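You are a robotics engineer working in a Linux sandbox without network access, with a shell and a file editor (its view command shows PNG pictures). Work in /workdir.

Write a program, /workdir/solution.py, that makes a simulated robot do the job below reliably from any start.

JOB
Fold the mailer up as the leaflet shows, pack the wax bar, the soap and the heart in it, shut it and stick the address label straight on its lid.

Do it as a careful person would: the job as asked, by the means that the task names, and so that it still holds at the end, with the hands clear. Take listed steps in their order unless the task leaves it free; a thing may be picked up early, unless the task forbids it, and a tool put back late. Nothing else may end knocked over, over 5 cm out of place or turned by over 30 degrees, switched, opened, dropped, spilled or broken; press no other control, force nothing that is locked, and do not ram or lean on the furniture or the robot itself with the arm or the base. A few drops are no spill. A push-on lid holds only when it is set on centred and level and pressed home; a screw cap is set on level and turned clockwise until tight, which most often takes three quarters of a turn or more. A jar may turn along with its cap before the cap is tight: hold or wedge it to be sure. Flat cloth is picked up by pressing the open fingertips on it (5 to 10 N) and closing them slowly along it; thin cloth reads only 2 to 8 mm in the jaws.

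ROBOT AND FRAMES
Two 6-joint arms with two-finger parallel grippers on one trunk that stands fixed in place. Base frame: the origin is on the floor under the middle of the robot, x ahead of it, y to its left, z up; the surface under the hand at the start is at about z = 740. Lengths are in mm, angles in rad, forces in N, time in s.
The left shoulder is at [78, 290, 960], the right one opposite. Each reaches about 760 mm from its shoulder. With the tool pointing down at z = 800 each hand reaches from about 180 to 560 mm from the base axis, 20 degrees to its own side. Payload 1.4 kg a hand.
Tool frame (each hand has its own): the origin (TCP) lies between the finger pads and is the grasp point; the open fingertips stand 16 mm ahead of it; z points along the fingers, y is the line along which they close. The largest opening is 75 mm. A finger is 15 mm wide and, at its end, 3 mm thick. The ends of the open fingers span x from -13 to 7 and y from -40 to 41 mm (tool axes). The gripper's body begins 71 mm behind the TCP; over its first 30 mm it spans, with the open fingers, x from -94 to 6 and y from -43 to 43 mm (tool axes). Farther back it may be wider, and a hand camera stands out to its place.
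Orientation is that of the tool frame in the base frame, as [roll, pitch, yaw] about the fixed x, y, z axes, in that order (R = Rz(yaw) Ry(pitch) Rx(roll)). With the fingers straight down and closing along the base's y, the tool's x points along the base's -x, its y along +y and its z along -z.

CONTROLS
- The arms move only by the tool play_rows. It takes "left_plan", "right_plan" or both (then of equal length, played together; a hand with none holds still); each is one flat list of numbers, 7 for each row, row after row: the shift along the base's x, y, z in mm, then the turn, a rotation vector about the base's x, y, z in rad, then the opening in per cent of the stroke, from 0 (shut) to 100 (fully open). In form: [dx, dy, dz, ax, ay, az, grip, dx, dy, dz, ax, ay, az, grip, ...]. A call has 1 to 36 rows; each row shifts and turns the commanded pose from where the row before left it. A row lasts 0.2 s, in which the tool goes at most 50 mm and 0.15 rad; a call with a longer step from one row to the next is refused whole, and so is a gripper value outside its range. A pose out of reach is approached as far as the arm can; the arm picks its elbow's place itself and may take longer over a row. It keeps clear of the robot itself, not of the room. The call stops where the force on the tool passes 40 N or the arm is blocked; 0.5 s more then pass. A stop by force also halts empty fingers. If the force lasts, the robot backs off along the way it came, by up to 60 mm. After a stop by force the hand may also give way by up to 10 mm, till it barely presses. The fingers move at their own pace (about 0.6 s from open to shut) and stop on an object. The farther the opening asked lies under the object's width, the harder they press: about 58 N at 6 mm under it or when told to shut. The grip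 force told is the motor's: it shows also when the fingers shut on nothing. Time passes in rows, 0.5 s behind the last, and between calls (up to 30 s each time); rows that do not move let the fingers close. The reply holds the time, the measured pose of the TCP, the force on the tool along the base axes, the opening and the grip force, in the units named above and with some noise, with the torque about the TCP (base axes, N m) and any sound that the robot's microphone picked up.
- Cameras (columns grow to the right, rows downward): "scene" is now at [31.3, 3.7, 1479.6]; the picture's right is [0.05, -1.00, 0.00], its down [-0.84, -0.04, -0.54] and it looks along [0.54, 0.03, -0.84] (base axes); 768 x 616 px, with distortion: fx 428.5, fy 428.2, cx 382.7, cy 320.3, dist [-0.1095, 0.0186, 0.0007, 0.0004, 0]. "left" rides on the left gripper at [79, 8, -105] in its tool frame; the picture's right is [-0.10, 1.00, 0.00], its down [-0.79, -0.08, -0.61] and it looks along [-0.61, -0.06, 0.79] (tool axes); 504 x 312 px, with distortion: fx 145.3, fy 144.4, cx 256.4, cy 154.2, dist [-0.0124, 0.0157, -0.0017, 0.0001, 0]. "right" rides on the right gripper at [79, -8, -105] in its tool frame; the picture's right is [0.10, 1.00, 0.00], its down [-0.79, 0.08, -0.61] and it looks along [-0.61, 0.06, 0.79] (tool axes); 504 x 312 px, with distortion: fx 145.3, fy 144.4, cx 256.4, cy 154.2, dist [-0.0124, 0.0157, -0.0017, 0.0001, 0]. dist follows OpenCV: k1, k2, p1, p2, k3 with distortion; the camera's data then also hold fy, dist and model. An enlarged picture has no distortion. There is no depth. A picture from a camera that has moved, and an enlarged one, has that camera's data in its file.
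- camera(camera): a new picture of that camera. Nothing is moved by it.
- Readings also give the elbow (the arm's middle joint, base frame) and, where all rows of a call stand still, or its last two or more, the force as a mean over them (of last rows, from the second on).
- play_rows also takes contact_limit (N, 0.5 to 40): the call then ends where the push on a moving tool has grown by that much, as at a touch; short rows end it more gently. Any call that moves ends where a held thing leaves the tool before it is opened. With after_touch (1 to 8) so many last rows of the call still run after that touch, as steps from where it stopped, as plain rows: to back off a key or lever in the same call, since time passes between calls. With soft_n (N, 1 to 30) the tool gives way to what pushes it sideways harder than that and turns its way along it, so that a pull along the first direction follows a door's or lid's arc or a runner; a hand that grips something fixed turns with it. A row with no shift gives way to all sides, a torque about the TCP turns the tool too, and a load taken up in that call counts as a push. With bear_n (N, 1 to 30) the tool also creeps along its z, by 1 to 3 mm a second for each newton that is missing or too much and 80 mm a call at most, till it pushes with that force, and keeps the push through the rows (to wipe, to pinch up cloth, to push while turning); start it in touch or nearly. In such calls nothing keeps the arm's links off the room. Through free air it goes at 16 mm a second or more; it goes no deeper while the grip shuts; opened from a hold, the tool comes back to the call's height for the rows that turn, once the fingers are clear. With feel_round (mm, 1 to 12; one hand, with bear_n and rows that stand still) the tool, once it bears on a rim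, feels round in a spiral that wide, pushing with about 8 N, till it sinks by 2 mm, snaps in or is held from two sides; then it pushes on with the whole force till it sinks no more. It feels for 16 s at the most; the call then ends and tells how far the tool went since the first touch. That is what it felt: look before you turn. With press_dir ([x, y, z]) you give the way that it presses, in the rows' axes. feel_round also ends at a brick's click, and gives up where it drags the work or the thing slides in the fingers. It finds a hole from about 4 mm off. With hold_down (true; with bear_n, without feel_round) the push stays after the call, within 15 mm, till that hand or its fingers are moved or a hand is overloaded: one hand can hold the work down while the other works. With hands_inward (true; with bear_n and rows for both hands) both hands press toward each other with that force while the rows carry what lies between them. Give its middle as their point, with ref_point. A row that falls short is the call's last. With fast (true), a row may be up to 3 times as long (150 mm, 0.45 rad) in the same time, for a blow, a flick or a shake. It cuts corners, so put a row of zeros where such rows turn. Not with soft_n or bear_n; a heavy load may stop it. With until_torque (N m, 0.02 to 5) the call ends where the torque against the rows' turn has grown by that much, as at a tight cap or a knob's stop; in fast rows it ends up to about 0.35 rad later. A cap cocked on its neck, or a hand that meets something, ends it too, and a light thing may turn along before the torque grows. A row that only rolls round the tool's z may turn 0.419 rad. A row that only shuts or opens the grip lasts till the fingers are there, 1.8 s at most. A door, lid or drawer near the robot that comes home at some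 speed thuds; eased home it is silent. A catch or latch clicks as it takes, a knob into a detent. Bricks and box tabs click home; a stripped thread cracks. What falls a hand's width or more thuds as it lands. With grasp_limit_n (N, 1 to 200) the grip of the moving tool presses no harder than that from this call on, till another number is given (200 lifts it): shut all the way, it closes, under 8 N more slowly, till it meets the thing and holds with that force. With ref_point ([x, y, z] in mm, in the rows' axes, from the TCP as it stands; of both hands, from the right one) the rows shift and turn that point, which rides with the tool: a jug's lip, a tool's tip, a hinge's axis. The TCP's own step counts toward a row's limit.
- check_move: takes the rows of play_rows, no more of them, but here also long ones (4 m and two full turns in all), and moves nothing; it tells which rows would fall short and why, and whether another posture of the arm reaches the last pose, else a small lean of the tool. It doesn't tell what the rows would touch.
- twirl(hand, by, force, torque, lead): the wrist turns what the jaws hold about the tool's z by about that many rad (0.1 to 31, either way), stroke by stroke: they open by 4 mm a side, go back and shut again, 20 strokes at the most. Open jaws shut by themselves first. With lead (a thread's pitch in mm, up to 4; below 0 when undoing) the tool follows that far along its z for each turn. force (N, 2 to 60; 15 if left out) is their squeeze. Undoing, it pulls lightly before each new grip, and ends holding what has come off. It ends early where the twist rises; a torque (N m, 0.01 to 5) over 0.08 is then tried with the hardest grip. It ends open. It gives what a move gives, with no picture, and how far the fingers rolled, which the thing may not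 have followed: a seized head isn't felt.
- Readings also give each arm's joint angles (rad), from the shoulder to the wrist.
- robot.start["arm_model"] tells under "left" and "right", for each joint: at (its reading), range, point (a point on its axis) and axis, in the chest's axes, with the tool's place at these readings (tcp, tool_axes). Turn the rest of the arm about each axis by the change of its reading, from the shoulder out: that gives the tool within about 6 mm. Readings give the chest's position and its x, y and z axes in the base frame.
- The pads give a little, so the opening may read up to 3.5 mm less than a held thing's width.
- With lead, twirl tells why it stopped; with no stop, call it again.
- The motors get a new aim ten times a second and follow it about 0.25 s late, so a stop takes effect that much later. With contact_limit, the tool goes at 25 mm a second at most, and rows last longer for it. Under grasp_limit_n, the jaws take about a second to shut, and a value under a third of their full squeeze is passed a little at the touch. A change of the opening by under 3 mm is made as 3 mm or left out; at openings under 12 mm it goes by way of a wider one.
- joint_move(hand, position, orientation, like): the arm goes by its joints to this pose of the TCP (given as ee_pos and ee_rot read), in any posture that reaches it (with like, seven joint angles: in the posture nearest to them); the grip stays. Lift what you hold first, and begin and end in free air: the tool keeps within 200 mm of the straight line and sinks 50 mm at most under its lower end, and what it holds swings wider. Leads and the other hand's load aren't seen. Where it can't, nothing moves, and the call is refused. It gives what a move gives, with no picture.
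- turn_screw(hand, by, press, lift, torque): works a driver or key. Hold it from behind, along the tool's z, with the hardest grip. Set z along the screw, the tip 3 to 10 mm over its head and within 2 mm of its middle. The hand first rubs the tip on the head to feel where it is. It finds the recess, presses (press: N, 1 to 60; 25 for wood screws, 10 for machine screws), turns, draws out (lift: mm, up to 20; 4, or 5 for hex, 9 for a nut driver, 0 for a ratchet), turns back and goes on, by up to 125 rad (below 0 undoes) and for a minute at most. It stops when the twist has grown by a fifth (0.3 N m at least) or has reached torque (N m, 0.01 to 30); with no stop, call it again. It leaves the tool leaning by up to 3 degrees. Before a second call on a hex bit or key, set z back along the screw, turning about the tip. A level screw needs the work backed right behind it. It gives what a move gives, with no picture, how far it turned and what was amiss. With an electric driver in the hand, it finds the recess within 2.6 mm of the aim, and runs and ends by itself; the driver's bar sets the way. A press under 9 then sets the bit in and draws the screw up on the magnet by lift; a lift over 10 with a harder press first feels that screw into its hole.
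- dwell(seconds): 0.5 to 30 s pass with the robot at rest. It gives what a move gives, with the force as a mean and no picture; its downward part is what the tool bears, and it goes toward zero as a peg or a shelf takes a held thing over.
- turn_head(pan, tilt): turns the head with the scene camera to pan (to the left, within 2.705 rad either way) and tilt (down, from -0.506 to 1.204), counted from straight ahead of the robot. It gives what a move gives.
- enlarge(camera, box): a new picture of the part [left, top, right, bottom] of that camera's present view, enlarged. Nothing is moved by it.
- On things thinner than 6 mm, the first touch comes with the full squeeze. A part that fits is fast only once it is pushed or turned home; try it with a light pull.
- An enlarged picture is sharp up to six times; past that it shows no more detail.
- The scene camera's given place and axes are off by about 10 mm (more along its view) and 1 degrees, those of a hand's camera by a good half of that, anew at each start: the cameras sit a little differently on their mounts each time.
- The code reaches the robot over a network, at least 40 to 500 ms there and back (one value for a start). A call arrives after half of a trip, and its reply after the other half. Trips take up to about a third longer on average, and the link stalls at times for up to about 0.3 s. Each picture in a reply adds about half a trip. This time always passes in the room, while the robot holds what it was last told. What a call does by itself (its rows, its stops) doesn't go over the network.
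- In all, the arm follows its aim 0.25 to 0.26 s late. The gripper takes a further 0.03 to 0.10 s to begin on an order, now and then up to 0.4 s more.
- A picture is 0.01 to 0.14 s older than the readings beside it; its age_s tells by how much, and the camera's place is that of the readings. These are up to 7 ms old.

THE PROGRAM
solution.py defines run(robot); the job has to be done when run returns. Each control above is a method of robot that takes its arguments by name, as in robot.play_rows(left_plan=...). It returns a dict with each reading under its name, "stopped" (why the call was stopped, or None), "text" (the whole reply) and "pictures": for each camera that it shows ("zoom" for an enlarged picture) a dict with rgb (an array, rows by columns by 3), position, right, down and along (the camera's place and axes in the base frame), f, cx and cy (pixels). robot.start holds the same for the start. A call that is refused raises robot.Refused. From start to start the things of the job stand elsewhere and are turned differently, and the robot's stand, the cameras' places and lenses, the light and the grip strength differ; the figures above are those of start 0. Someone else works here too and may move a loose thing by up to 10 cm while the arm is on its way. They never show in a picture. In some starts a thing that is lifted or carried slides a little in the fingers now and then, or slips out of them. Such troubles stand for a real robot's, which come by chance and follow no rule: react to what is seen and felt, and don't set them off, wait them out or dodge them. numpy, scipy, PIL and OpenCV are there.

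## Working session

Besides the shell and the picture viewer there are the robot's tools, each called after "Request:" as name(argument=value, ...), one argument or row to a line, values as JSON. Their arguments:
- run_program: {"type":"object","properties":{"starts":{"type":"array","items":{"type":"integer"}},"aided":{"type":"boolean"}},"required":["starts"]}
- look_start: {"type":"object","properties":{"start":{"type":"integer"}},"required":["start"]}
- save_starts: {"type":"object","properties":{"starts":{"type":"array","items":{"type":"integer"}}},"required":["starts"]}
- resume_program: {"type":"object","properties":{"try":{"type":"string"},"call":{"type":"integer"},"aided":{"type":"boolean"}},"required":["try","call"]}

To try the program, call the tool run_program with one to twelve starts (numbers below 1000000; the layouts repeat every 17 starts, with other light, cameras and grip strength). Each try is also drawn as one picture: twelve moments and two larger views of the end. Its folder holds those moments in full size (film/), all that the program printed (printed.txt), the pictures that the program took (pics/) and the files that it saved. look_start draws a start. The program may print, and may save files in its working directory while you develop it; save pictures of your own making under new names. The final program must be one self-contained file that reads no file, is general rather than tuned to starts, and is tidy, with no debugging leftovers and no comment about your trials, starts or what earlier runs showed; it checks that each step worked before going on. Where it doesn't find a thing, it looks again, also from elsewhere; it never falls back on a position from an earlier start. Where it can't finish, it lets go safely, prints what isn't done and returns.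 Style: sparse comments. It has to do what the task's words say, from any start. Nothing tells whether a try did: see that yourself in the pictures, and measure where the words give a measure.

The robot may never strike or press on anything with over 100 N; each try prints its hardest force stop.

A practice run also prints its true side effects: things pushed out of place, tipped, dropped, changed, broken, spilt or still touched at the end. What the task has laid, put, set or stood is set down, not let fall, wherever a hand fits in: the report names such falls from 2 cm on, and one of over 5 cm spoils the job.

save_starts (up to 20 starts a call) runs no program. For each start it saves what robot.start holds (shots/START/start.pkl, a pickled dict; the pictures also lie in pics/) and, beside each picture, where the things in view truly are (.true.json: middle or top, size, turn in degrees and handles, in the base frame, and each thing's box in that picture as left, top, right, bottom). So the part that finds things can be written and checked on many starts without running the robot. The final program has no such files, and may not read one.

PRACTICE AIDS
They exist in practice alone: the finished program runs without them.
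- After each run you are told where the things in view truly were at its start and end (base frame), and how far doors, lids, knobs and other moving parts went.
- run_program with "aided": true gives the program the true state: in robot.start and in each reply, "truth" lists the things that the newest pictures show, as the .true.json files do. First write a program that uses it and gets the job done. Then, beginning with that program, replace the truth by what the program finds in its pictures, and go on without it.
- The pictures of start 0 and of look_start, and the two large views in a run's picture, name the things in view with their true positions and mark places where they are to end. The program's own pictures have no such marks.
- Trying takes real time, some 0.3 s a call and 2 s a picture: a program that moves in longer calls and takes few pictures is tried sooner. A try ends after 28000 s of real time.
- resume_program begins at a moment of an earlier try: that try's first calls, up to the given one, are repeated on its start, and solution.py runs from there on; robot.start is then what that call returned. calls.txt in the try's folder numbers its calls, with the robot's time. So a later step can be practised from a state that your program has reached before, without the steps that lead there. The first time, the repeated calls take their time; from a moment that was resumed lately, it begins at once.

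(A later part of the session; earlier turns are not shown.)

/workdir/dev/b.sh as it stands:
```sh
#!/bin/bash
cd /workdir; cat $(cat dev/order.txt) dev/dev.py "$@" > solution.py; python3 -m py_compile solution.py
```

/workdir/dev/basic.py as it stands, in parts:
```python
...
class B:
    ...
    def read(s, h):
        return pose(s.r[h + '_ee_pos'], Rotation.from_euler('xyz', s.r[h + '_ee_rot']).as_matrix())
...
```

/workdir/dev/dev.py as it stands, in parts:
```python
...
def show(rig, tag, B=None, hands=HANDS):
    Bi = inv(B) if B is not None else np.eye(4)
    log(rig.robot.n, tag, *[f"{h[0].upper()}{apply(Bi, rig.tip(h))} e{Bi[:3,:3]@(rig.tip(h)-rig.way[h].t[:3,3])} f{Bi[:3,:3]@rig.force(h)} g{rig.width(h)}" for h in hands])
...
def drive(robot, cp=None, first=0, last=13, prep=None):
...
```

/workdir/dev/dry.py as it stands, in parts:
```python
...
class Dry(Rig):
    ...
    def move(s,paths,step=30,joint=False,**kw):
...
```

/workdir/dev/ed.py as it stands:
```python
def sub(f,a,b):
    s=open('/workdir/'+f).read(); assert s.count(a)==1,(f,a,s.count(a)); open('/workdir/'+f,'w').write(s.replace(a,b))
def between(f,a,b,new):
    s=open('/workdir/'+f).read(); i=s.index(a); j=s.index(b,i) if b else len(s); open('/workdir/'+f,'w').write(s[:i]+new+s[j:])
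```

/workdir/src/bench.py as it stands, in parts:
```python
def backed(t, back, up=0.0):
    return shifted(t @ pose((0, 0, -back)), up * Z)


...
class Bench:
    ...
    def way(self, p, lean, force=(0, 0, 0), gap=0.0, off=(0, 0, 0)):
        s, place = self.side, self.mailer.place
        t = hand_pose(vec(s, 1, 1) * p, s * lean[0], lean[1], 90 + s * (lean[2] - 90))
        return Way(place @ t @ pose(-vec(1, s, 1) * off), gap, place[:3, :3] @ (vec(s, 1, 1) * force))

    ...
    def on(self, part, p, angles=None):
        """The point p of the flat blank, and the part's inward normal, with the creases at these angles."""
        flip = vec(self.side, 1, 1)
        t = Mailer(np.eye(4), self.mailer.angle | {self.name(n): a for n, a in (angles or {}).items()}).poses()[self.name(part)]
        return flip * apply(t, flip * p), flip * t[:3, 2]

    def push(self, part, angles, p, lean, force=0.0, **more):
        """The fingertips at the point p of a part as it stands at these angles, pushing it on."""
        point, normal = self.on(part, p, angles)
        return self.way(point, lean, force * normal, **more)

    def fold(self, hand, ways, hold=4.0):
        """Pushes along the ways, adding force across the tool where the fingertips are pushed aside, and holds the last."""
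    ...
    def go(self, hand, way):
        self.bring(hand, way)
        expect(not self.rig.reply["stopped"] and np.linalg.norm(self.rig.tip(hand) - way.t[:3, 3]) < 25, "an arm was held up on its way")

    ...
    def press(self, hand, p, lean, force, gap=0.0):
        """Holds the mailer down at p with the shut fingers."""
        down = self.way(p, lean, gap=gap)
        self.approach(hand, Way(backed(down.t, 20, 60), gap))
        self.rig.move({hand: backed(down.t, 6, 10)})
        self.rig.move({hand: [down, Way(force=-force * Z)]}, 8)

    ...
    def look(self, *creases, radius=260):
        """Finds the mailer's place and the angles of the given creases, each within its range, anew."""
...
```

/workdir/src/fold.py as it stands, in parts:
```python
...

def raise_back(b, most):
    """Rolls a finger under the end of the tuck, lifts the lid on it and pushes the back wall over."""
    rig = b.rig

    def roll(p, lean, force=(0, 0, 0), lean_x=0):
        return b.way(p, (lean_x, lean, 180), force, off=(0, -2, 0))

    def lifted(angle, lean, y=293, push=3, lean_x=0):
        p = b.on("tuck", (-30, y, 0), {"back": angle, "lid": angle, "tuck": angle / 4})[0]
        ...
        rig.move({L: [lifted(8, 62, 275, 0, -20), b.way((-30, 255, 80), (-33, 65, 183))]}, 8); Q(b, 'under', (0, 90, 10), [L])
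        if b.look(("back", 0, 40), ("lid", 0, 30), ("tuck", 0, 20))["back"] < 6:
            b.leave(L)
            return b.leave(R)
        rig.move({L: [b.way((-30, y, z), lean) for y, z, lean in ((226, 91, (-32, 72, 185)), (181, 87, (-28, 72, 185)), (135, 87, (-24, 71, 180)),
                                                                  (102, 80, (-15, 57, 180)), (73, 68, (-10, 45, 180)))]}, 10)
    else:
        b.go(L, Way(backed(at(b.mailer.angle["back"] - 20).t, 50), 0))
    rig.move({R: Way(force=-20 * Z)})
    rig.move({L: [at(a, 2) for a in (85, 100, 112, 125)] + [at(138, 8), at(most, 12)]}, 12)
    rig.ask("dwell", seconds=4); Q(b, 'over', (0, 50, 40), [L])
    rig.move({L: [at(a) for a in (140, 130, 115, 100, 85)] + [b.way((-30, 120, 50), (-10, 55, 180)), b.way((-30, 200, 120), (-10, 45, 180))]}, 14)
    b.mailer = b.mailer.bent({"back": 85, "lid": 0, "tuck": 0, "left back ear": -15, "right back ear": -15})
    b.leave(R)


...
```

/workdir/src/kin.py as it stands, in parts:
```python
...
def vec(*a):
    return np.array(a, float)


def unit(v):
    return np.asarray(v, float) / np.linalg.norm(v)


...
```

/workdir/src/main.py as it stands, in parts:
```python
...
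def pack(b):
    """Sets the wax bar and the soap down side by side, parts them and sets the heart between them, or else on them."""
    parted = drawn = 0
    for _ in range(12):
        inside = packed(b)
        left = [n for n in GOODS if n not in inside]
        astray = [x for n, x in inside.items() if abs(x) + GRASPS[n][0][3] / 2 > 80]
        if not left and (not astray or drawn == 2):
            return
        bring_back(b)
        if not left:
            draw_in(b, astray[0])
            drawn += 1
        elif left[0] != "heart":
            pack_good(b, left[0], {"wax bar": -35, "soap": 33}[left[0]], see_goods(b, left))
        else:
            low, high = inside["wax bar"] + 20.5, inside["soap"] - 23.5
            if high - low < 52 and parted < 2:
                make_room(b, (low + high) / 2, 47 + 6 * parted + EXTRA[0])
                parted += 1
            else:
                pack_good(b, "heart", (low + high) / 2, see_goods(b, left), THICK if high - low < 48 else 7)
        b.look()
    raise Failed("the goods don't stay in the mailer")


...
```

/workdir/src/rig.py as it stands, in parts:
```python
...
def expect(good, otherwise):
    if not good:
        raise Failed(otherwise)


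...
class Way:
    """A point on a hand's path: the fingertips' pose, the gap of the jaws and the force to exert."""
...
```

```bash
cd /workdir; cat src/label.py; cat dev/m.sh; cat dev/d13.py
```

```text
LABEL = flat_outline(vec((32, -42), (32, 42)))
FEEDER_TOP = 816.5


def whiteness(view, blot):
    return cv2.morphologyEx(view.rgb.min(2), cv2.MORPH_CLOSE, np.ones((blot, blot), np.uint8)).astype(np.float32)


def search_label(view, hidden, middle, reach, yaws):
    """Where on the level of middle a white label stands out most from the ground round it."""
    cell, k = 2.5, 29
    n = int(reach / cell) + k
    grid = middle + cell * np.moveaxis(np.mgrid[-n:n + 1, -n:n + 1, :1], 0, -1)[:, :, 0]
    uv = view.project(grid)
    white = np.log(view.sample(whiteness(view, 3), uv, 90) + 15)
    white[view.sample(hidden, uv) > 0.5] = np.log(90)
    best = (-1e9, None)
    for yaw in yaws:
        inner, outer = (cv2.fillPoly(np.zeros((2 * k + 1,) * 2, np.uint8), [np.int32((p @ turn(Z, yaw)[:2, :2].T / cell + k)[:, ::-1] * 16)], 1, shift=4)
                        for p in (LABEL, LABEL + 12 * np.sign(LABEL)))
        outer[inner > 0] = 0
        score = cv2.matchTemplate(white.astype(np.float32), np.float32(inner / inner.sum() - outer / outer.sum()), cv2.TM_CCORR)
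        i, j = np.unravel_index(score.argmax(), score.shape)
        best = max(best, (score[i, j], pose(grid[i + k, j + k], turn(Z, yaw))), key=lambda b: b[0])
    return best[1]


def fit_label(view, hidden, place, spread, reaches=(14, 8, 4, 2, 2)):
    """Fits the label's pose, free to change by about spread (mm and degrees); gives it with the share of its rim that fits."""
    rim, along = (np.column_stack([p, np.zeros(len(p))]) for p in along_polygon(LABEL, 2.0))
    scale = view.f[0] / np.linalg.norm(place[:3, 3] - view.pose[:3, 3])
    white, x = whiteness(view, int(3 * scale) | 1), np.zeros(6)

    def model(x):
        return place @ nudge(x * spread * np.repeat((1, DEG), 3))

    for reach in scale * vec(*reaches) / 1.5:
        uv = view.project(apply(model(x), rim))
        normal = view.project(apply(model(x), rim + np.cross(along, Z))) - uv
        side = view.project(apply(model(x), rim + along)) - uv
        across = side[:, ::-1] * (1, -1) / (np.linalg.norm(side, axis=1, keepdims=True) + 1e-9)
        normal = across * np.sign((across * normal).sum(1, keepdims=True))
        s = np.arange(-reach - 2, reach + 2.01, 0.25)
        line = ndimage.gaussian_filter1d(view.sample(white, uv[:, None] + s[None, :, None] * normal[:, None]), 2, axis=1)
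        drop = (line[:, :-16] - line[:, 16:]) * np.minimum(line[:, :-16] / np.percentile(line, 85), 1) ** 3
        uv = uv + s[8 + drop.argmax(1), None] * normal
        free = view.inside(uv, 4) & (view.sample(hidden, uv) < 0.5)
        ok = free & (drop.max(1) > 0.2 * np.percentile(line, 85))

        def error(x):
            return np.concatenate([((view.project(apply(model(x), rim)) - uv) * normal).sum(1) * ok, 0.3 * x])

        fit = optimize.least_squares(error, x, loss="cauchy", f_scale=max(reach / 4, 0.7), max_nfev=15)
        x = fit.x
    return model(x), (ok & (np.abs(fit.fun[:-6]) < max(1.2, 0.7 * scale))).sum() / max(free.sum(), 50)


def find_label(b):
    """Finds the label on its feeder, where need be with the right hand's camera."""
    rig, middle = b.rig, vec(450, -420, FEEDER_TOP)
    for y in (None, -330, -450):
        if y:
            b.go(R, Way(hand_pose((400, y, FEEDER_TOP + 170), -10, 0, 180), 75))
        view = rig.hand_view(R) if y else rig.close_up(middle, 300)
        place = search_label(view, arm_mask(view, shapes_now(rig)), middle, 230, range(-180, 0, 4))
        view = view if y else rig.close_up(place[:3, 3], 110)
        place, share = fit_label(view, arm_mask(view, shapes_now(rig)), place, vec(10, 10, 0, 0, 0, 10))
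        log('label', place[:3, 3], yaw_of(place), share)
        if share > 0.6:
            return place
    raise Failed("the label is not to be seen on its feeder")


def label_pinch(slant, roll, pitch=45, depth=14):
    """The hand's pose in the label's frame when it holds the label's near end."""
    return pose((0, depth - 42, 0), turn(X, -pitch) @ frame(turn(Z, slant) @ Y, roll * Z))


def take_label(b):
    """Peels the label off its feeder. Gives its pose in the hand."""
    rig, arm = b.rig, b.rig.arm[R]
    place = find_label(b)

    def merit(choice):
        shapes = [Shape(arm, backed(place @ label_pinch(*choice), back), 34) for back in (0, 50)]
        return min(min(s.room * 100, s.off_trunk(), 25) for s in shapes) - 0.2 * abs(choice[0])

    choice = max(((slant, roll) for slant in range(-30, 11, 5) for roll in (1, -1)), key=merit); log(choice, merit(choice))
    b.go(R, Way(backed(place @ label_pinch(*choice), 45, 10), 34))
    view = rig.hand_view(R, [150, 60, 360, 190]); keep(view.rgb)
    place, share = fit_label(view, arm_mask(view, shapes_now(rig)[1:]), place, vec(10, 10, 3, 0, 0, 5))
    log('label', place[:3, 3], yaw_of(place), share)
    expect(share > 0.6, "the label is not where it was")
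    place[:3, 3] = view.on_level(view.project(place[:3, 3]), FEEDER_TOP)[0]
    pinch = place @ label_pinch(*choice, 45, 14 + 2 * b.tries)
    rig.move({R: [backed(pinch, 25), pinch]}, 6)
    rig.settle(R, pinch[:3, 3])
    low = rig.way[R].t
    rig.move({R: [Way(shifted(low, 12 * s * Z), 34 * (1 - s)) for s in (0.2, 0.4, 0.6, 0.8, 1, 1, 1)]}, grasp_limit_n=GRIP)
    rig.move({R: [shifted(low, 30 * Z), shifted(low, 90 * Z)]}, 6); LS(b, place, 'up', False)
    return inv(label_pinch(*choice, 0, 10))


def label_goal(b):
    return b.mailer.place @ pose((20, 0, 64))


def label_in_hand(rig, held):
    """The label's pose in the hand, with its shift and turn in the fingers as they are seen."""
    view, pinch = rig.close_up((rig.at(R) @ held)[:3, 3], 130), pose((0, -32, 0))
    drooping = rig.at(R) @ held @ pinch @ pose((0, 0, 0), turn(X, -7)) @ inv(pinch)
    seen, share = fit_label(view, arm_mask(view, shapes_now(rig)), drooping, vec(5, 3, 1, 4, 1, 5), (20, 12, 6, 3, 2)); keep(view.rgb)
    change = inv(rig.at(R) @ held) @ seen
    log('in hand', share, change[:3, 3], rotvec(change[:3, :3]) / DEG)
    expect(share > 0.45, "the label is not in the fingers")
    return held @ pinch @ level(apply(change, pinch[:3, 3])[0], 0, yaw_of(change), 0) @ inv(pinch)


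def stick_label(b, held):
    rig = b.rig

    def hanging(up, pitch=34):
        return label_goal(b) @ pose((0, 42, up), turn(X, -pitch)) @ pose((0, -42, 0)) @ inv(held)

    def finger(x, y, up=0.0, force=0.0):
        return Way(label_goal(b) @ hand_pose((x, y, up), -30, 8, 170), 0, -force * Z)

    for _ in range(3):
        b.bring(R, Way(hanging(90, 16), 0), 85)
        if b.unmoved():
            break
    for up in (80, 74):
        rig.move({R: hanging(up, 16)}, 10)
        held = label_in_hand(rig, held)
    goal = label_goal(b)
    rig.move({R: hanging(26)}, 14)
    rig.move({R: [hanging(12), hanging(3)]}, 4)
    rig.move({R: goal @ pose((0, -22, 1), turn(X, -28)) @ pose((0, 22, 0)) @ inv(held)}, 4); LS(b, goal, 'lying', False)
    b.go(L, Way(backed(finger(0, 22).t, 20, 30), 0))
    rig.move({L: [finger(0, 22, 6), finger(0, 22), finger(0, 22, 0, 7)]}, 6)
    end = rig.way[R].t
    rig.move({R: [Way(end @ pose((0, 6 * np.sign(end[2, 1]), 0)), 14)] * 3})
    rig.move({R: [shifted(rig.way[R].t, -back * goal[:3, 1] + up * Z) for back, up in ((25, 0), (50, 30))]}, 4); LS(b, goal, 'off', False)
    b.park(R)
    rig.move({L: [finger(0, 22), finger(0, 22, 8)]}, 8)
    for x, y in ((0, -10), (0, -34), (-22, -34), (-22, 0), (-22, 34), (0, 34), (22, 34), (22, 0), (22, -34)):
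        rig.move({L: [finger(x, y, 8), finger(x, y), finger(x, y, 0, 6), finger(x, y), finger(x, y, 8)]}, 12)
    b.leave(L)
    b.park(L); S(b, 'end', rad=150)


def check_label(b):
    rig = b.rig
    b.look()
    view = rig.close_up(label_goal(b)[:3, 3], 130)
    hidden = arm_mask(view, shapes_now(rig))
    place = search_label(view, hidden, label_goal(b)[:3, 3], 30, yaw_of(b.mailer.place) + np.arange(-20, 21, 4))
    place, share = fit_label(view, hidden, place, vec(10, 10, 0, 0, 0, 10))
    on_lid = inv(b.mailer.place) @ place; log('on lid', share, on_lid[:3, 3], yaw_of(on_lid))
    expect(share > 0.6 and abs(on_lid[0, 3]) < 55 and abs(on_lid[1, 3] - 1.5) < 16, "the label is not all on the lid")
    expect(abs(yaw_of(on_lid)) < 5, "the label is askew")
#!/bin/bash
# compact logs of the last n runs (or given dirs); optional grep pattern in $G
cd /workdir; if [[ $1 =~ ^[0-9]{1,2}$ ]]; then ds=$(ls -d runs/* | tail -$1); else ds=$(ls -d runs/$1*); fi
for d in $ds; do echo "## $d"; sed -E "s/ [LR]?(front|back|frontE|backE|outer|top|inner)=(89|90)(\.[0-9])?\b//g; s/'//g; s/np.float64//g; s/array//g; s/  +/ /g" $d/log.txt | grep -E "${G:-.}" | cut -c1-${W:-170}; done
exec(open('/workdir/dev/dry.py').read())
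def log(*a):
    if a[0]=='go' and a[3]<0: print(a,end=' ')
def S(*a,**k): pass
Q=LS=keep=V=S
DEEP=False
Dry.catch_up=lambda s,h: None; Dry.reply={"stopped":None}
DryBench.look=lambda s,*a,**k: s.mailer.angle
only=sys.argv[1] if len(sys.argv)>1 else '.'
def T(name,place,A,hand,*fs):
    if not re.search(only,name): return
    b=bench(place,dict(A),edge=240,quiet=2 if len(sys.argv)<3 else True); b.turn_to(hand)
    for i,f in enumerate(fs):
        b.rig.worst={}; b.rig.ang={}; f(b); print(name,i,':',summary(b))
A={'front':78,'back':85,'left back ear':-26,'right back ear':-26}
T('back',level(390,-10,0),{'back':10,'lid':10},R,lambda b:raise_back(b,156))
T('front',level(390,-10,0),A|{'front':0},R,lambda b:raise_front(b))
T('earsR',level(432,54,-24),A,R,lambda b:hold_at(b,level(400,45,-90),-58),fold_ears,lambda b:(b.park(R),release(b)))
A|={'right back ear':92,'right front ear':96,'back':74}
T('earsL',level(400,45,-90),A,L,lambda b:hold_at(b,level(385,0,-90),-58),fold_ears,lambda b:(b.park(L),release(b)))
A|={'left back ear':92,'left front ear':96,'back':71}
def half(b): b.mailer=b.mailer.bent({b.name('outer'):50,b.name('top'):49,b.name('inner'):4,'back':85})
def done(b): b.mailer=b.mailer.bent({b.name('outer'):89,b.name('top'):90,b.name('inner'):90,'back':89})
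T('wallL',level(385,0,-90),A,L,lambda b:hold_at(b,level(400,0,-90),-20),stand_back,lambda b:(raise_side(b),half(b),b.park(L)),lambda b:(roll_side(b),done(b),b.park(L),release(b)),seat_side)
A|={'left outer':90,'left top':90,'left inner':90,'back':88,'front':88}
T('wallR',level(400,0,-90),A,R,lambda b:hold_at(b,level(400,150,-90),-20),lambda b:(raise_side(b),half(b),b.park(R),move_to(b,level(400,60,-90))),lambda b:(roll_side(b),done(b),b.park(R),release(b)),seat_side)
A|={'right outer':90,'right top':90,'right inner':90}
T('tuck',level(400,60,-90),A,R,lambda b:hold_at(b,level(435,95,-90),-45,10,-46),fold_tuck,lambda b:b.park(R))
A|={'tuck':48,'lid':2}
T('wingR',level(435,95,-90),A,R,lambda b:hold_at(b,level(390,50,-90),-45,10,-46),fold_wing,lambda b:(b.park(R),release(b)))
A|={'right wing':90}
T('wingL',level(390,50,-90),A,L,lambda b:hold_at(b,level(380,-45,-90),-45,10,-46),fold_wing,lambda b:(b.park(L),b.carry(R,PACKING),release(b)))
A|={'left wing':88,'lid':0}
def pick(b,name,place,grip,width,lean,tilt):
    low=grasp_pose(place@grip,lean,tilt); b.rig.way[L]=Way(shifted(low,38*Z),width); return low
T('pack',PACKING,A,L,*[lambda b,n=n,x=x:pack_good(b,n,x,{n:level(470,462,20)}) for n,x in (('wax bar',-35),('soap',33),('heart',-3))],lambda b:make_room(b,-3,47),lambda b:draw_in(b,61),lambda b:draw_in(b,-62),shut_lid)
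```

```bash
cd /workdir; cat > /tmp/e.py <<'EOF'
exec(open('dev/ed.py').read())
s=open('src/fold.py').read()
i=s.index('def raise_back'); j=s.index('    rig.move({R: Way(force=-20 * Z)})')
new='''def get_under_lid(b, up):
    """Rolls a finger under the end of the tuck and lifts the lid on it. Tells whether the lid came up."""
    rig = b.rig

    def roll(p, lean, force=(0, 0, 0), lean_x=0):
        return b.way(p + up * Z, (lean_x, lean, 180), force, off=(0, -2, 0))

    def lifted(angle, lean, y=293, push=3, lean_x=0):
        p = b.on("tuck", (-30, y, 0), {"back": angle, "lid": angle, "tuck": angle / 4})[0]
        inward = unit(vec(-30, 59, 0) - p)
        return roll(p, lean, push * inward + 0.1 * angle * np.cross(inward, X), lean_x)

    before, edge = vec(-30, 301, 0), vec(-30, 294, 0)
    b.go(L, roll(before + (0, 2, 45), -20))
    rig.move({L: [roll(before + (0, 1, 15), -20), roll(before, -20), roll(before, -20, (0, 0, -2))]}, 8)
    rig.move({L: [roll(edge, -20, force) for force in ((0, -1, -2), (0, -4, -2), (0, -4, -1.5))]}, 4)
    rig.move({L: roll(edge, -20, (0, -3, -1))}, 4)
    rig.move({L: [roll(edge, -5, (0, -3, -0.5)), lifted(0.5, 5), lifted(1.5, 20), lifted(2.5, 56), lifted(4, 62, 275, 1)]}, 4)
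    rig.move({L: [lifted(8, 62, 275, 0, -20), b.way((-30, 255, 80), (-33, 65, 183))]}, 8); Q(b, 'under', (0, 90, 10), [L])
    return b.look(("back", 0, 40), ("lid", 0, 30), ("tuck", 0, 20))["back"] > 6


def raise_back(b, most):
    """Lifts the lid on a finger and pushes the back wall over."""
    rig = b.rig

    def at(angle, force=0.0):
        return b.push("back", {"back": angle}, (-30, 104, -1.5), (0, max(135 - angle, 5), 180), force)

    b.press(R, (-25, -42, 2), (-1, -53, 179), 15)
    if b.mailer.angle["back"] < 25:
        expect(any(get_under_lid(b, up) for up in (1, 2, 0)), "the finger doesn't get under the lid")
        arc = ((226, 91, (-32, 72, 185)), (181, 87, (-28, 72, 185)), (135, 87, (-24, 71, 180)), (102, 80, (-15, 57, 180)), (73, 68, (-10, 45, 180)))
        rig.move({L: [b.way((-30, y, z), lean) for y, z, lean in arc]}, 10)
    else:
        b.go(L, Way(backed(at(b.mailer.angle["back"] - 20).t, 50), 0))
'''
open('src/fold.py','w').write(s[:i]+new+s[j:])
EOF
python3 /tmp/e.py
cat > dev/shadow.py <<'EOF'
def snap(rig,p,rad=200,tag=''): pass
def hsnap(rig,h,box=None): pass
def Q(b,tag,p=None,hands=None): show(b.rig,tag,b.mailer.place,hands or [b.worker])
def V(b,tag,pic=True): Q(b,tag)
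def LS(b,place,tag,hand=True): show(b.rig,tag,place,[R])
def run(robot): drive(robot)
EOF
sed -i "s/        EXTRA\[0\]=12.*$/        pass/" dev/dev.py; sed -i 's/ + EXTRA\[0\])/)/' src/main.py; grep -n EXTRA src/*.py dev/dev.py; python3 dev/d13.py back; dev/b.sh dev/shadow.py
```

```text
dev/dev.py:121:EXTRA=[0]; _low={}
back 0 : L:tuck -41, L:lid -41, R:tuck -33, L:left wing -25, R:lid -22
```

Request:
run_program(
  starts=[51,52,53,54,55,56,57,58,59,60,61,62],
  aided=true,
)

```text
start 51: the program ran to its end; ended at 1233 s after 522 calls; force stops 0; side effects: none; picture: runs/082_start51/film.png
truly, at the start (base frame, mm): mailer middle [479.0, -118.0, 741.0], turned -10.0 degrees; wax bar middle [322.0, 362.0, 748.0], turned 64.0 degrees; mailer inside top [480.0, -114.0, 743.0], turned -10.0 degrees; soap middle [368.0, 249.0, 748.0], turned 149.0 degrees; heart middle [612.0, 395.0, 748.0], turned 148.0 degrees; address label middle [460.0, -385.0, 815.0], turned -90.0 degrees; mailer left lid wing middle [402.0, 79.0, 741.0], turned to 0.0 degrees (shut 90.0, open 0.0); mailer left back ear middle [376.0, -9.0, 741.0], turned to 0.0 degrees (shut 90.0, open 0.0); mailer lid middle [511.0, 59.0, 741.0], turned to -0.0 degrees (shut 90.0, open 0.0); mailer left inner wall middle [283.0, -83.0, 741.0], turned to 0.0 degrees (shut 90.0, open 0.0); mailer tuck flap middle [526.0, 142.0, 741.0], turned to -0.0 degrees (shut 90.0, open 0.0); mailer left wall top middle [317.0, -89.0, 741.0], turned to 0.0 degrees (shut 90.0, open 0.0); mailer left outer wall middle [351.0, -95.0, 741.0], turned to -0.0 degrees (shut 90.0, open 0.0); mailer back wall middle [495.0, -29.0, 741.0], turned to -0.0 degrees (shut 90.0, open 0.0); label feeder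 middle [501.0, -385.0, 777.0], turned -90.0 degrees; mailer left front ear middle [344.0, -184.0, 741.0], turned to -0.0 degrees (shut 90.0, open 0.0)
truly, at the end (base frame, mm): mailer middle [417.0, 37.0, 741.0], turned -62.0 degrees; address label middle [432.0, 21.0, 804.0], turned -62.0 degrees; label feeder middle [501.0, -385.0, 777.0], turned -90.0 degrees; mailer left wall top middle [372.0, 121.0, 804.0], turned to 91.7 degrees (shut 90.0, open 0.0); mailer left outer wall middle [370.0, 124.0, 773.0], turned to 89.6 degrees (shut 90.0, open 0.0); mailer left inner wall middle [373.0, 117.0, 773.0], turned to 87.7 degrees (shut 90.0, open 0.0); mailer left lid wing middle [376.0, 114.0, 779.0], turned to 89.0 degrees (shut 90.0, open 0.0); mailer left front ear middle [343.0, 105.0, 772.0], turned to 89.5 degrees (shut 90.0, open 0.0)
truly, parts that move: mailer left lid wing turns from 90 (shut) to 0 (open) degrees: 0 at the start, -0.8 to 149.8 on the way, 89 at the end; mailer left back ear turns from 90 (shut) to 0 (open) degrees: 0 at the start, -50 to 162.2 on the way, 89.5 at the end; mailer lid turns from 90 (shut) to 0 (open) degrees: -0 at the start, -6.8 to 91.2 on the way, 91.1 at the end; mailer left inner wall turns from 90 (shut) to 0 (open) degrees: 0 at the start, 0 to 106.9 on the way, 87.7 at the end; mailer tuck flap turns from 90 (shut) to 0 (open) degrees: -0 at the start, -0.7 to 125.2 on the way, 88.5 at the end; mailer left wall top turns from 90 (shut) to 0 (open) degrees: 0 at the start, 0 to 94.4 on the way, 91.7 at the end; mailer left outer wall turns from 90 (shut) to 0 (open) degrees: -0 at the start, -0 to 90.6 on the way, 89.6 at the end; mailer back wall turns from 90 (shut) to 0 (open) degrees: -0 at the start, -0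 to 152.6 on the way, 91.2 at the end

start 52: the program ran to its end; ended at 1492 s after 586 calls; force stops 0; side effects: none; picture: runs/082_start52/film.png
truly, at the start (base frame, mm): mailer middle [442.0, -37.0, 741.0], turned 147.0 degrees; wax bar middle [554.0, 331.0, 748.0], turned -63.0 degrees; mailer inside top [440.0, -41.0, 743.0], turned 147.0 degrees; soap middle [393.0, 353.0, 748.0], turned 103.0 degrees; heart middle [680.0, 166.0, 748.0], turned -176.0 degrees; address label middle [445.0, -344.0, 815.0], turned -123.0 degrees; mailer right back ear middle [292.0, -45.0, 741.0], turned to 0.0 degrees (shut 90.0, open 0.0); mailer back wall middle [392.0, -113.0, 741.0], turned to -0.0 degrees (shut 90.0, open 0.0); mailer right lid wing middle [251.0, -127.0, 741.0], turned to 0.0 degrees (shut 90.0, open 0.0); mailer lid middle [344.0, -187.0, 741.0], turned to -0.0 degrees (shut 90.0, open 0.0); mailer right outer wall middle [334.0, 34.0, 741.0], turned to -0.0 degrees (shut 90.0, open 0.0); mailer right wall top middle [304.0, 53.0, 741.0], turned to -0.0 degrees (shut 90.0, open 0.0); mailer right front ear middle [390.0, 104.0, 741.0], turned to -0.0 degrees (shut 90.0, open 0.0); mailer right inner wall middle [276.0, 72.0, 741.0], turned to -0.0 degrees (shut 90.0, open 0.0); mailer tuck flap middle [297.0, -259.0, 741.0], turned to -0.0 degrees (shut 90.0, open 0.0); mailer left back ear middle [495.0, -178.0, 741.0], turned to 0.0 degrees (shut 90.0, open 0.0)
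truly, at the end (base frame, mm): mailer middle [422.0, 36.0, 741.0], turned -61.0 degrees; wax bar middle [395.0, 82.0, 751.0], turned 29.0 degrees; mailer inside top [425.0, 38.0, 743.0], turned -61.0 degrees; heart middle [415.0, 32.0, 751.0], turned -62.0 degrees; address label middle [437.0, 17.0, 804.0], turned -61.0 degrees; label feeder middle [479.0, -367.0, 777.0], turned -123.0 degrees; mailer left wall top middle [375.0, 120.0, 804.0], turned to 90.9 degrees (shut 90.0, open 0.0); mailer left outer wall middle [374.0, 123.0, 773.0], turned to 89.6 degrees (shut 90.0, open 0.0); mailer left back ear middle [404.0, 135.0, 771.0], turned to 89.5 degrees (shut 90.0, open 0.0); mailer left inner wall middle [377.0, 116.0, 773.0], turned to 88.5 degrees (shut 90.0, open 0.0); mailer left lid wing middle [380.0, 113.0, 779.0], turned to 89.1 degrees (shut 90.0, open 0.0); mailer left front ear middle [347.0, 104.0, 772.0], turned to 89.5 degrees (shut 90.0, open 0.0)
truly, parts that move: mailer right back ear turns from 90 (shut) to 0 (open) degrees: 0 at the start, -14.8 to 156.3 on the way, 89.5 at the end; mailer back wall turns from 90 (shut) to 0 (open) degrees: -0 at the start, -0 to 148 on the way, 91.2 at the end; mailer right lid wing turns from 90 (shut) to 0 (open) degrees: 0 at the start, 0 to 150.4 on the way, 89.1 at the end; mailer lid turns from 90 (shut) to 0 (open) degrees: -0 at the start, -3.5 to 91.2 on the way, 91.1 at the end; mailer right outer wall turns from 90 (shut) to 0 (open) degrees: -0 at the start, -0 to 90.4 on the way, 89.6 at the end; mailer right wall top turns from 90 (shut) to 0 (open) degrees: -0 at the start, -0 to 99.5 on the way, 91.2 at the end; mailer right front ear turns from 90 (shut) to 0 (open) degrees: -0 at the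 start, -0.6 to 162.8 on the way, 89.5 at the end; mailer right inner wall turns from 90 (shut) to 0 (open) degrees: -0 at the start, -0 to 107.9 on the way, 88.1 at the end
Trouble: the back wall doesn't stay up

start 53: the program ran to its end; ended at 1232 s after 561 calls; force stops 0; side effects: none; picture: runs/082_start53/film.png
truly, at the start (base frame, mm): mailer middle [341.0, -151.0, 741.0], turned -111.0 degrees; wax bar middle [430.0, 287.0, 748.0], turned 74.0 degrees; mailer inside top [344.0, -153.0, 743.0], turned -111.0 degrees; soap middle [629.0, 174.0, 748.0], turned 175.0 degrees; heart middle [536.0, 133.0, 748.0], turned -67.0 degrees; address label middle [305.0, -453.0, 815.0], turned -78.0 degrees; mailer back wall middle [425.0, -184.0, 741.0], turned to -0.0 degrees (shut 90.0, open 0.0); mailer right outer wall middle [294.0, -273.0, 741.0], turned to -0.0 degrees (shut 90.0, open 0.0); mailer right back ear middle [380.0, -296.0, 741.0], turned to 0.0 degrees (shut 90.0, open 0.0); mailer front wall middle [256.0, -119.0, 741.0], turned to 0.0 degrees (shut 90.0, open 0.0); mailer right wall top middle [281.0, -305.0, 741.0], turned to 0.0 degrees (shut 90.0, open 0.0); mailer right front ear middle [214.0, -232.0, 741.0], turned to -0.0 degrees (shut 90.0, open 0.0); mailer right inner wall middle [269.0, -337.0, 741.0], turned to 0.0 degrees (shut 90.0, open 0.0); mailer lid middle [508.0, -216.0, 741.0], turned to -0.0 degrees (shut 90.0, open 0.0); mailer left outer wall middle [387.0, -30.0, 741.0], turned to -0.0 degrees (shut 90.0, open 0.0); mailer left back ear middle [467.0, -70.0, 741.0], turned to 0.0 degrees (shut 90.0, open 0.0)
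truly, at the end (base frame, mm): mailer middle [402.0, 42.0, 741.0], turned -59.0 degrees; wax bar middle [379.0, 91.0, 751.0], turned 28.0 degrees; mailer inside top [406.0, 44.0, 743.0], turned -59.0 degrees; soap middle [433.0, 5.0, 751.0], turned -144.0 degrees; heart middle [399.0, 41.0, 751.0], turned -55.0 degrees; address label middle [416.0, 30.0, 804.0], turned -58.0 degrees; label feeder middle [345.0, -445.0, 777.0], turned -78.0 degrees; mailer left wall top middle [353.0, 124.0, 805.0], turned to 90.2 degrees (shut 90.0, open 0.0); mailer left back ear middle [381.0, 140.0, 771.0], turned to 89.5 degrees (shut 90.0, open 0.0); mailer left outer wall middle [352.0, 127.0, 773.0], turned to 89.6 degrees (shut 90.0, open 0.0); mailer left inner wall middle [355.0, 121.0, 773.0], turned to 89.2 degrees (shut 90.0, open 0.0); mailer left lid wing middle [358.0, 118.0, 779.0], turned to 89.1 degrees (shut 90.0, open 0.0); mailer left front ear middle [325.0, 107.0, 772.0], turned to 89.5 degrees (shut 90.0, open 0.0)
truly, parts that move: mailer back wall turns from 90 (shut) to 0 (open) degrees: -0 at the start, -0 to 152 on the way, 91.1 at the end; mailer right outer wall turns from 90 (shut) to 0 (open) degrees: -0 at the start, -0 to 90.5 on the way, 89.6 at the end; mailer right back ear turns from 90 (shut) to 0 (open) degrees: 0 at the start, -47.9 to 159.9 on the way, 89.5 at the end; mailer front wall turns from 90 (shut) to 0 (open) degrees: 0 at the start, 0 to 136.4 on the way, 89.2 at the end; mailer right wall top turns from 90 (shut) to 0 (open) degrees: 0 at the start, 0 to 99.4 on the way, 91.2 at the end; mailer right front ear turns from 90 (shut) to 0 (open) degrees: -0 at the start, -3.6 to 162.9 on the way, 89.5 at the end; mailer right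 inner wall turns from 90 (shut) to 0 (open) degrees: 0 at the start, 0 to 106.6 on the way, 88.1 at the end; mailer lid turns from 90 (shut) to 0 (open) degrees: -0 at the start, -7.2 to 91.2 on the way, 91.2 at the end

start 54: the program ran to its end; ended at 1345 s after 575 calls; force stops 1, the hardest at 40 N; side effects: none; picture: runs/082_start54/film.png
truly, at the start (base frame, mm): mailer middle [431.0, -85.0, 741.0], turned -134.0 degrees; wax bar middle [366.0, 154.0, 748.0], turned -45.0 degrees; mailer inside top [434.0, -88.0, 743.0], turned -134.0 degrees; soap middle [351.0, 308.0, 748.0], turned 121.0 degrees; heart middle [606.0, 190.0, 748.0], turned 165.0 degrees; address label middle [513.0, -461.0, 815.0], turned -53.0 degrees; mailer right front ear middle [283.0, -109.0, 741.0], turned to -0.0 degrees (shut 90.0, open 0.0); mailer right outer wall middle [340.0, -178.0, 741.0], turned to -0.0 degrees (shut 90.0, open 0.0); mailer right wall top middle [316.0, -202.0, 741.0], turned to 0.0 degrees (shut 90.0, open 0.0); mailer right inner wall middle [292.0, -227.0, 741.0], turned to 0.0 degrees (shut 90.0, open 0.0); mailer front wall middle [367.0, -22.0, 741.0], turned to 0.0 degrees (shut 90.0, open 0.0); mailer right back ear middle [410.0, -234.0, 741.0], turned to 0.0 degrees (shut 90.0, open 0.0); mailer back wall middle [496.0, -148.0, 741.0], turned to -0.0 degrees (shut 90.0, open 0.0); mailer left front ear middle [452.0, 64.0, 741.0], turned to -0.0 degrees (shut 90.0, open 0.0); mailer right lid wing middle [482.0, -290.0, 741.0], turned to 0.0 degrees (shut 90.0, open 0.0); mailer left outer wall middle [522.0, 8.0, 741.0], turned to -0.0 degrees (shut 90.0, open 0.0)
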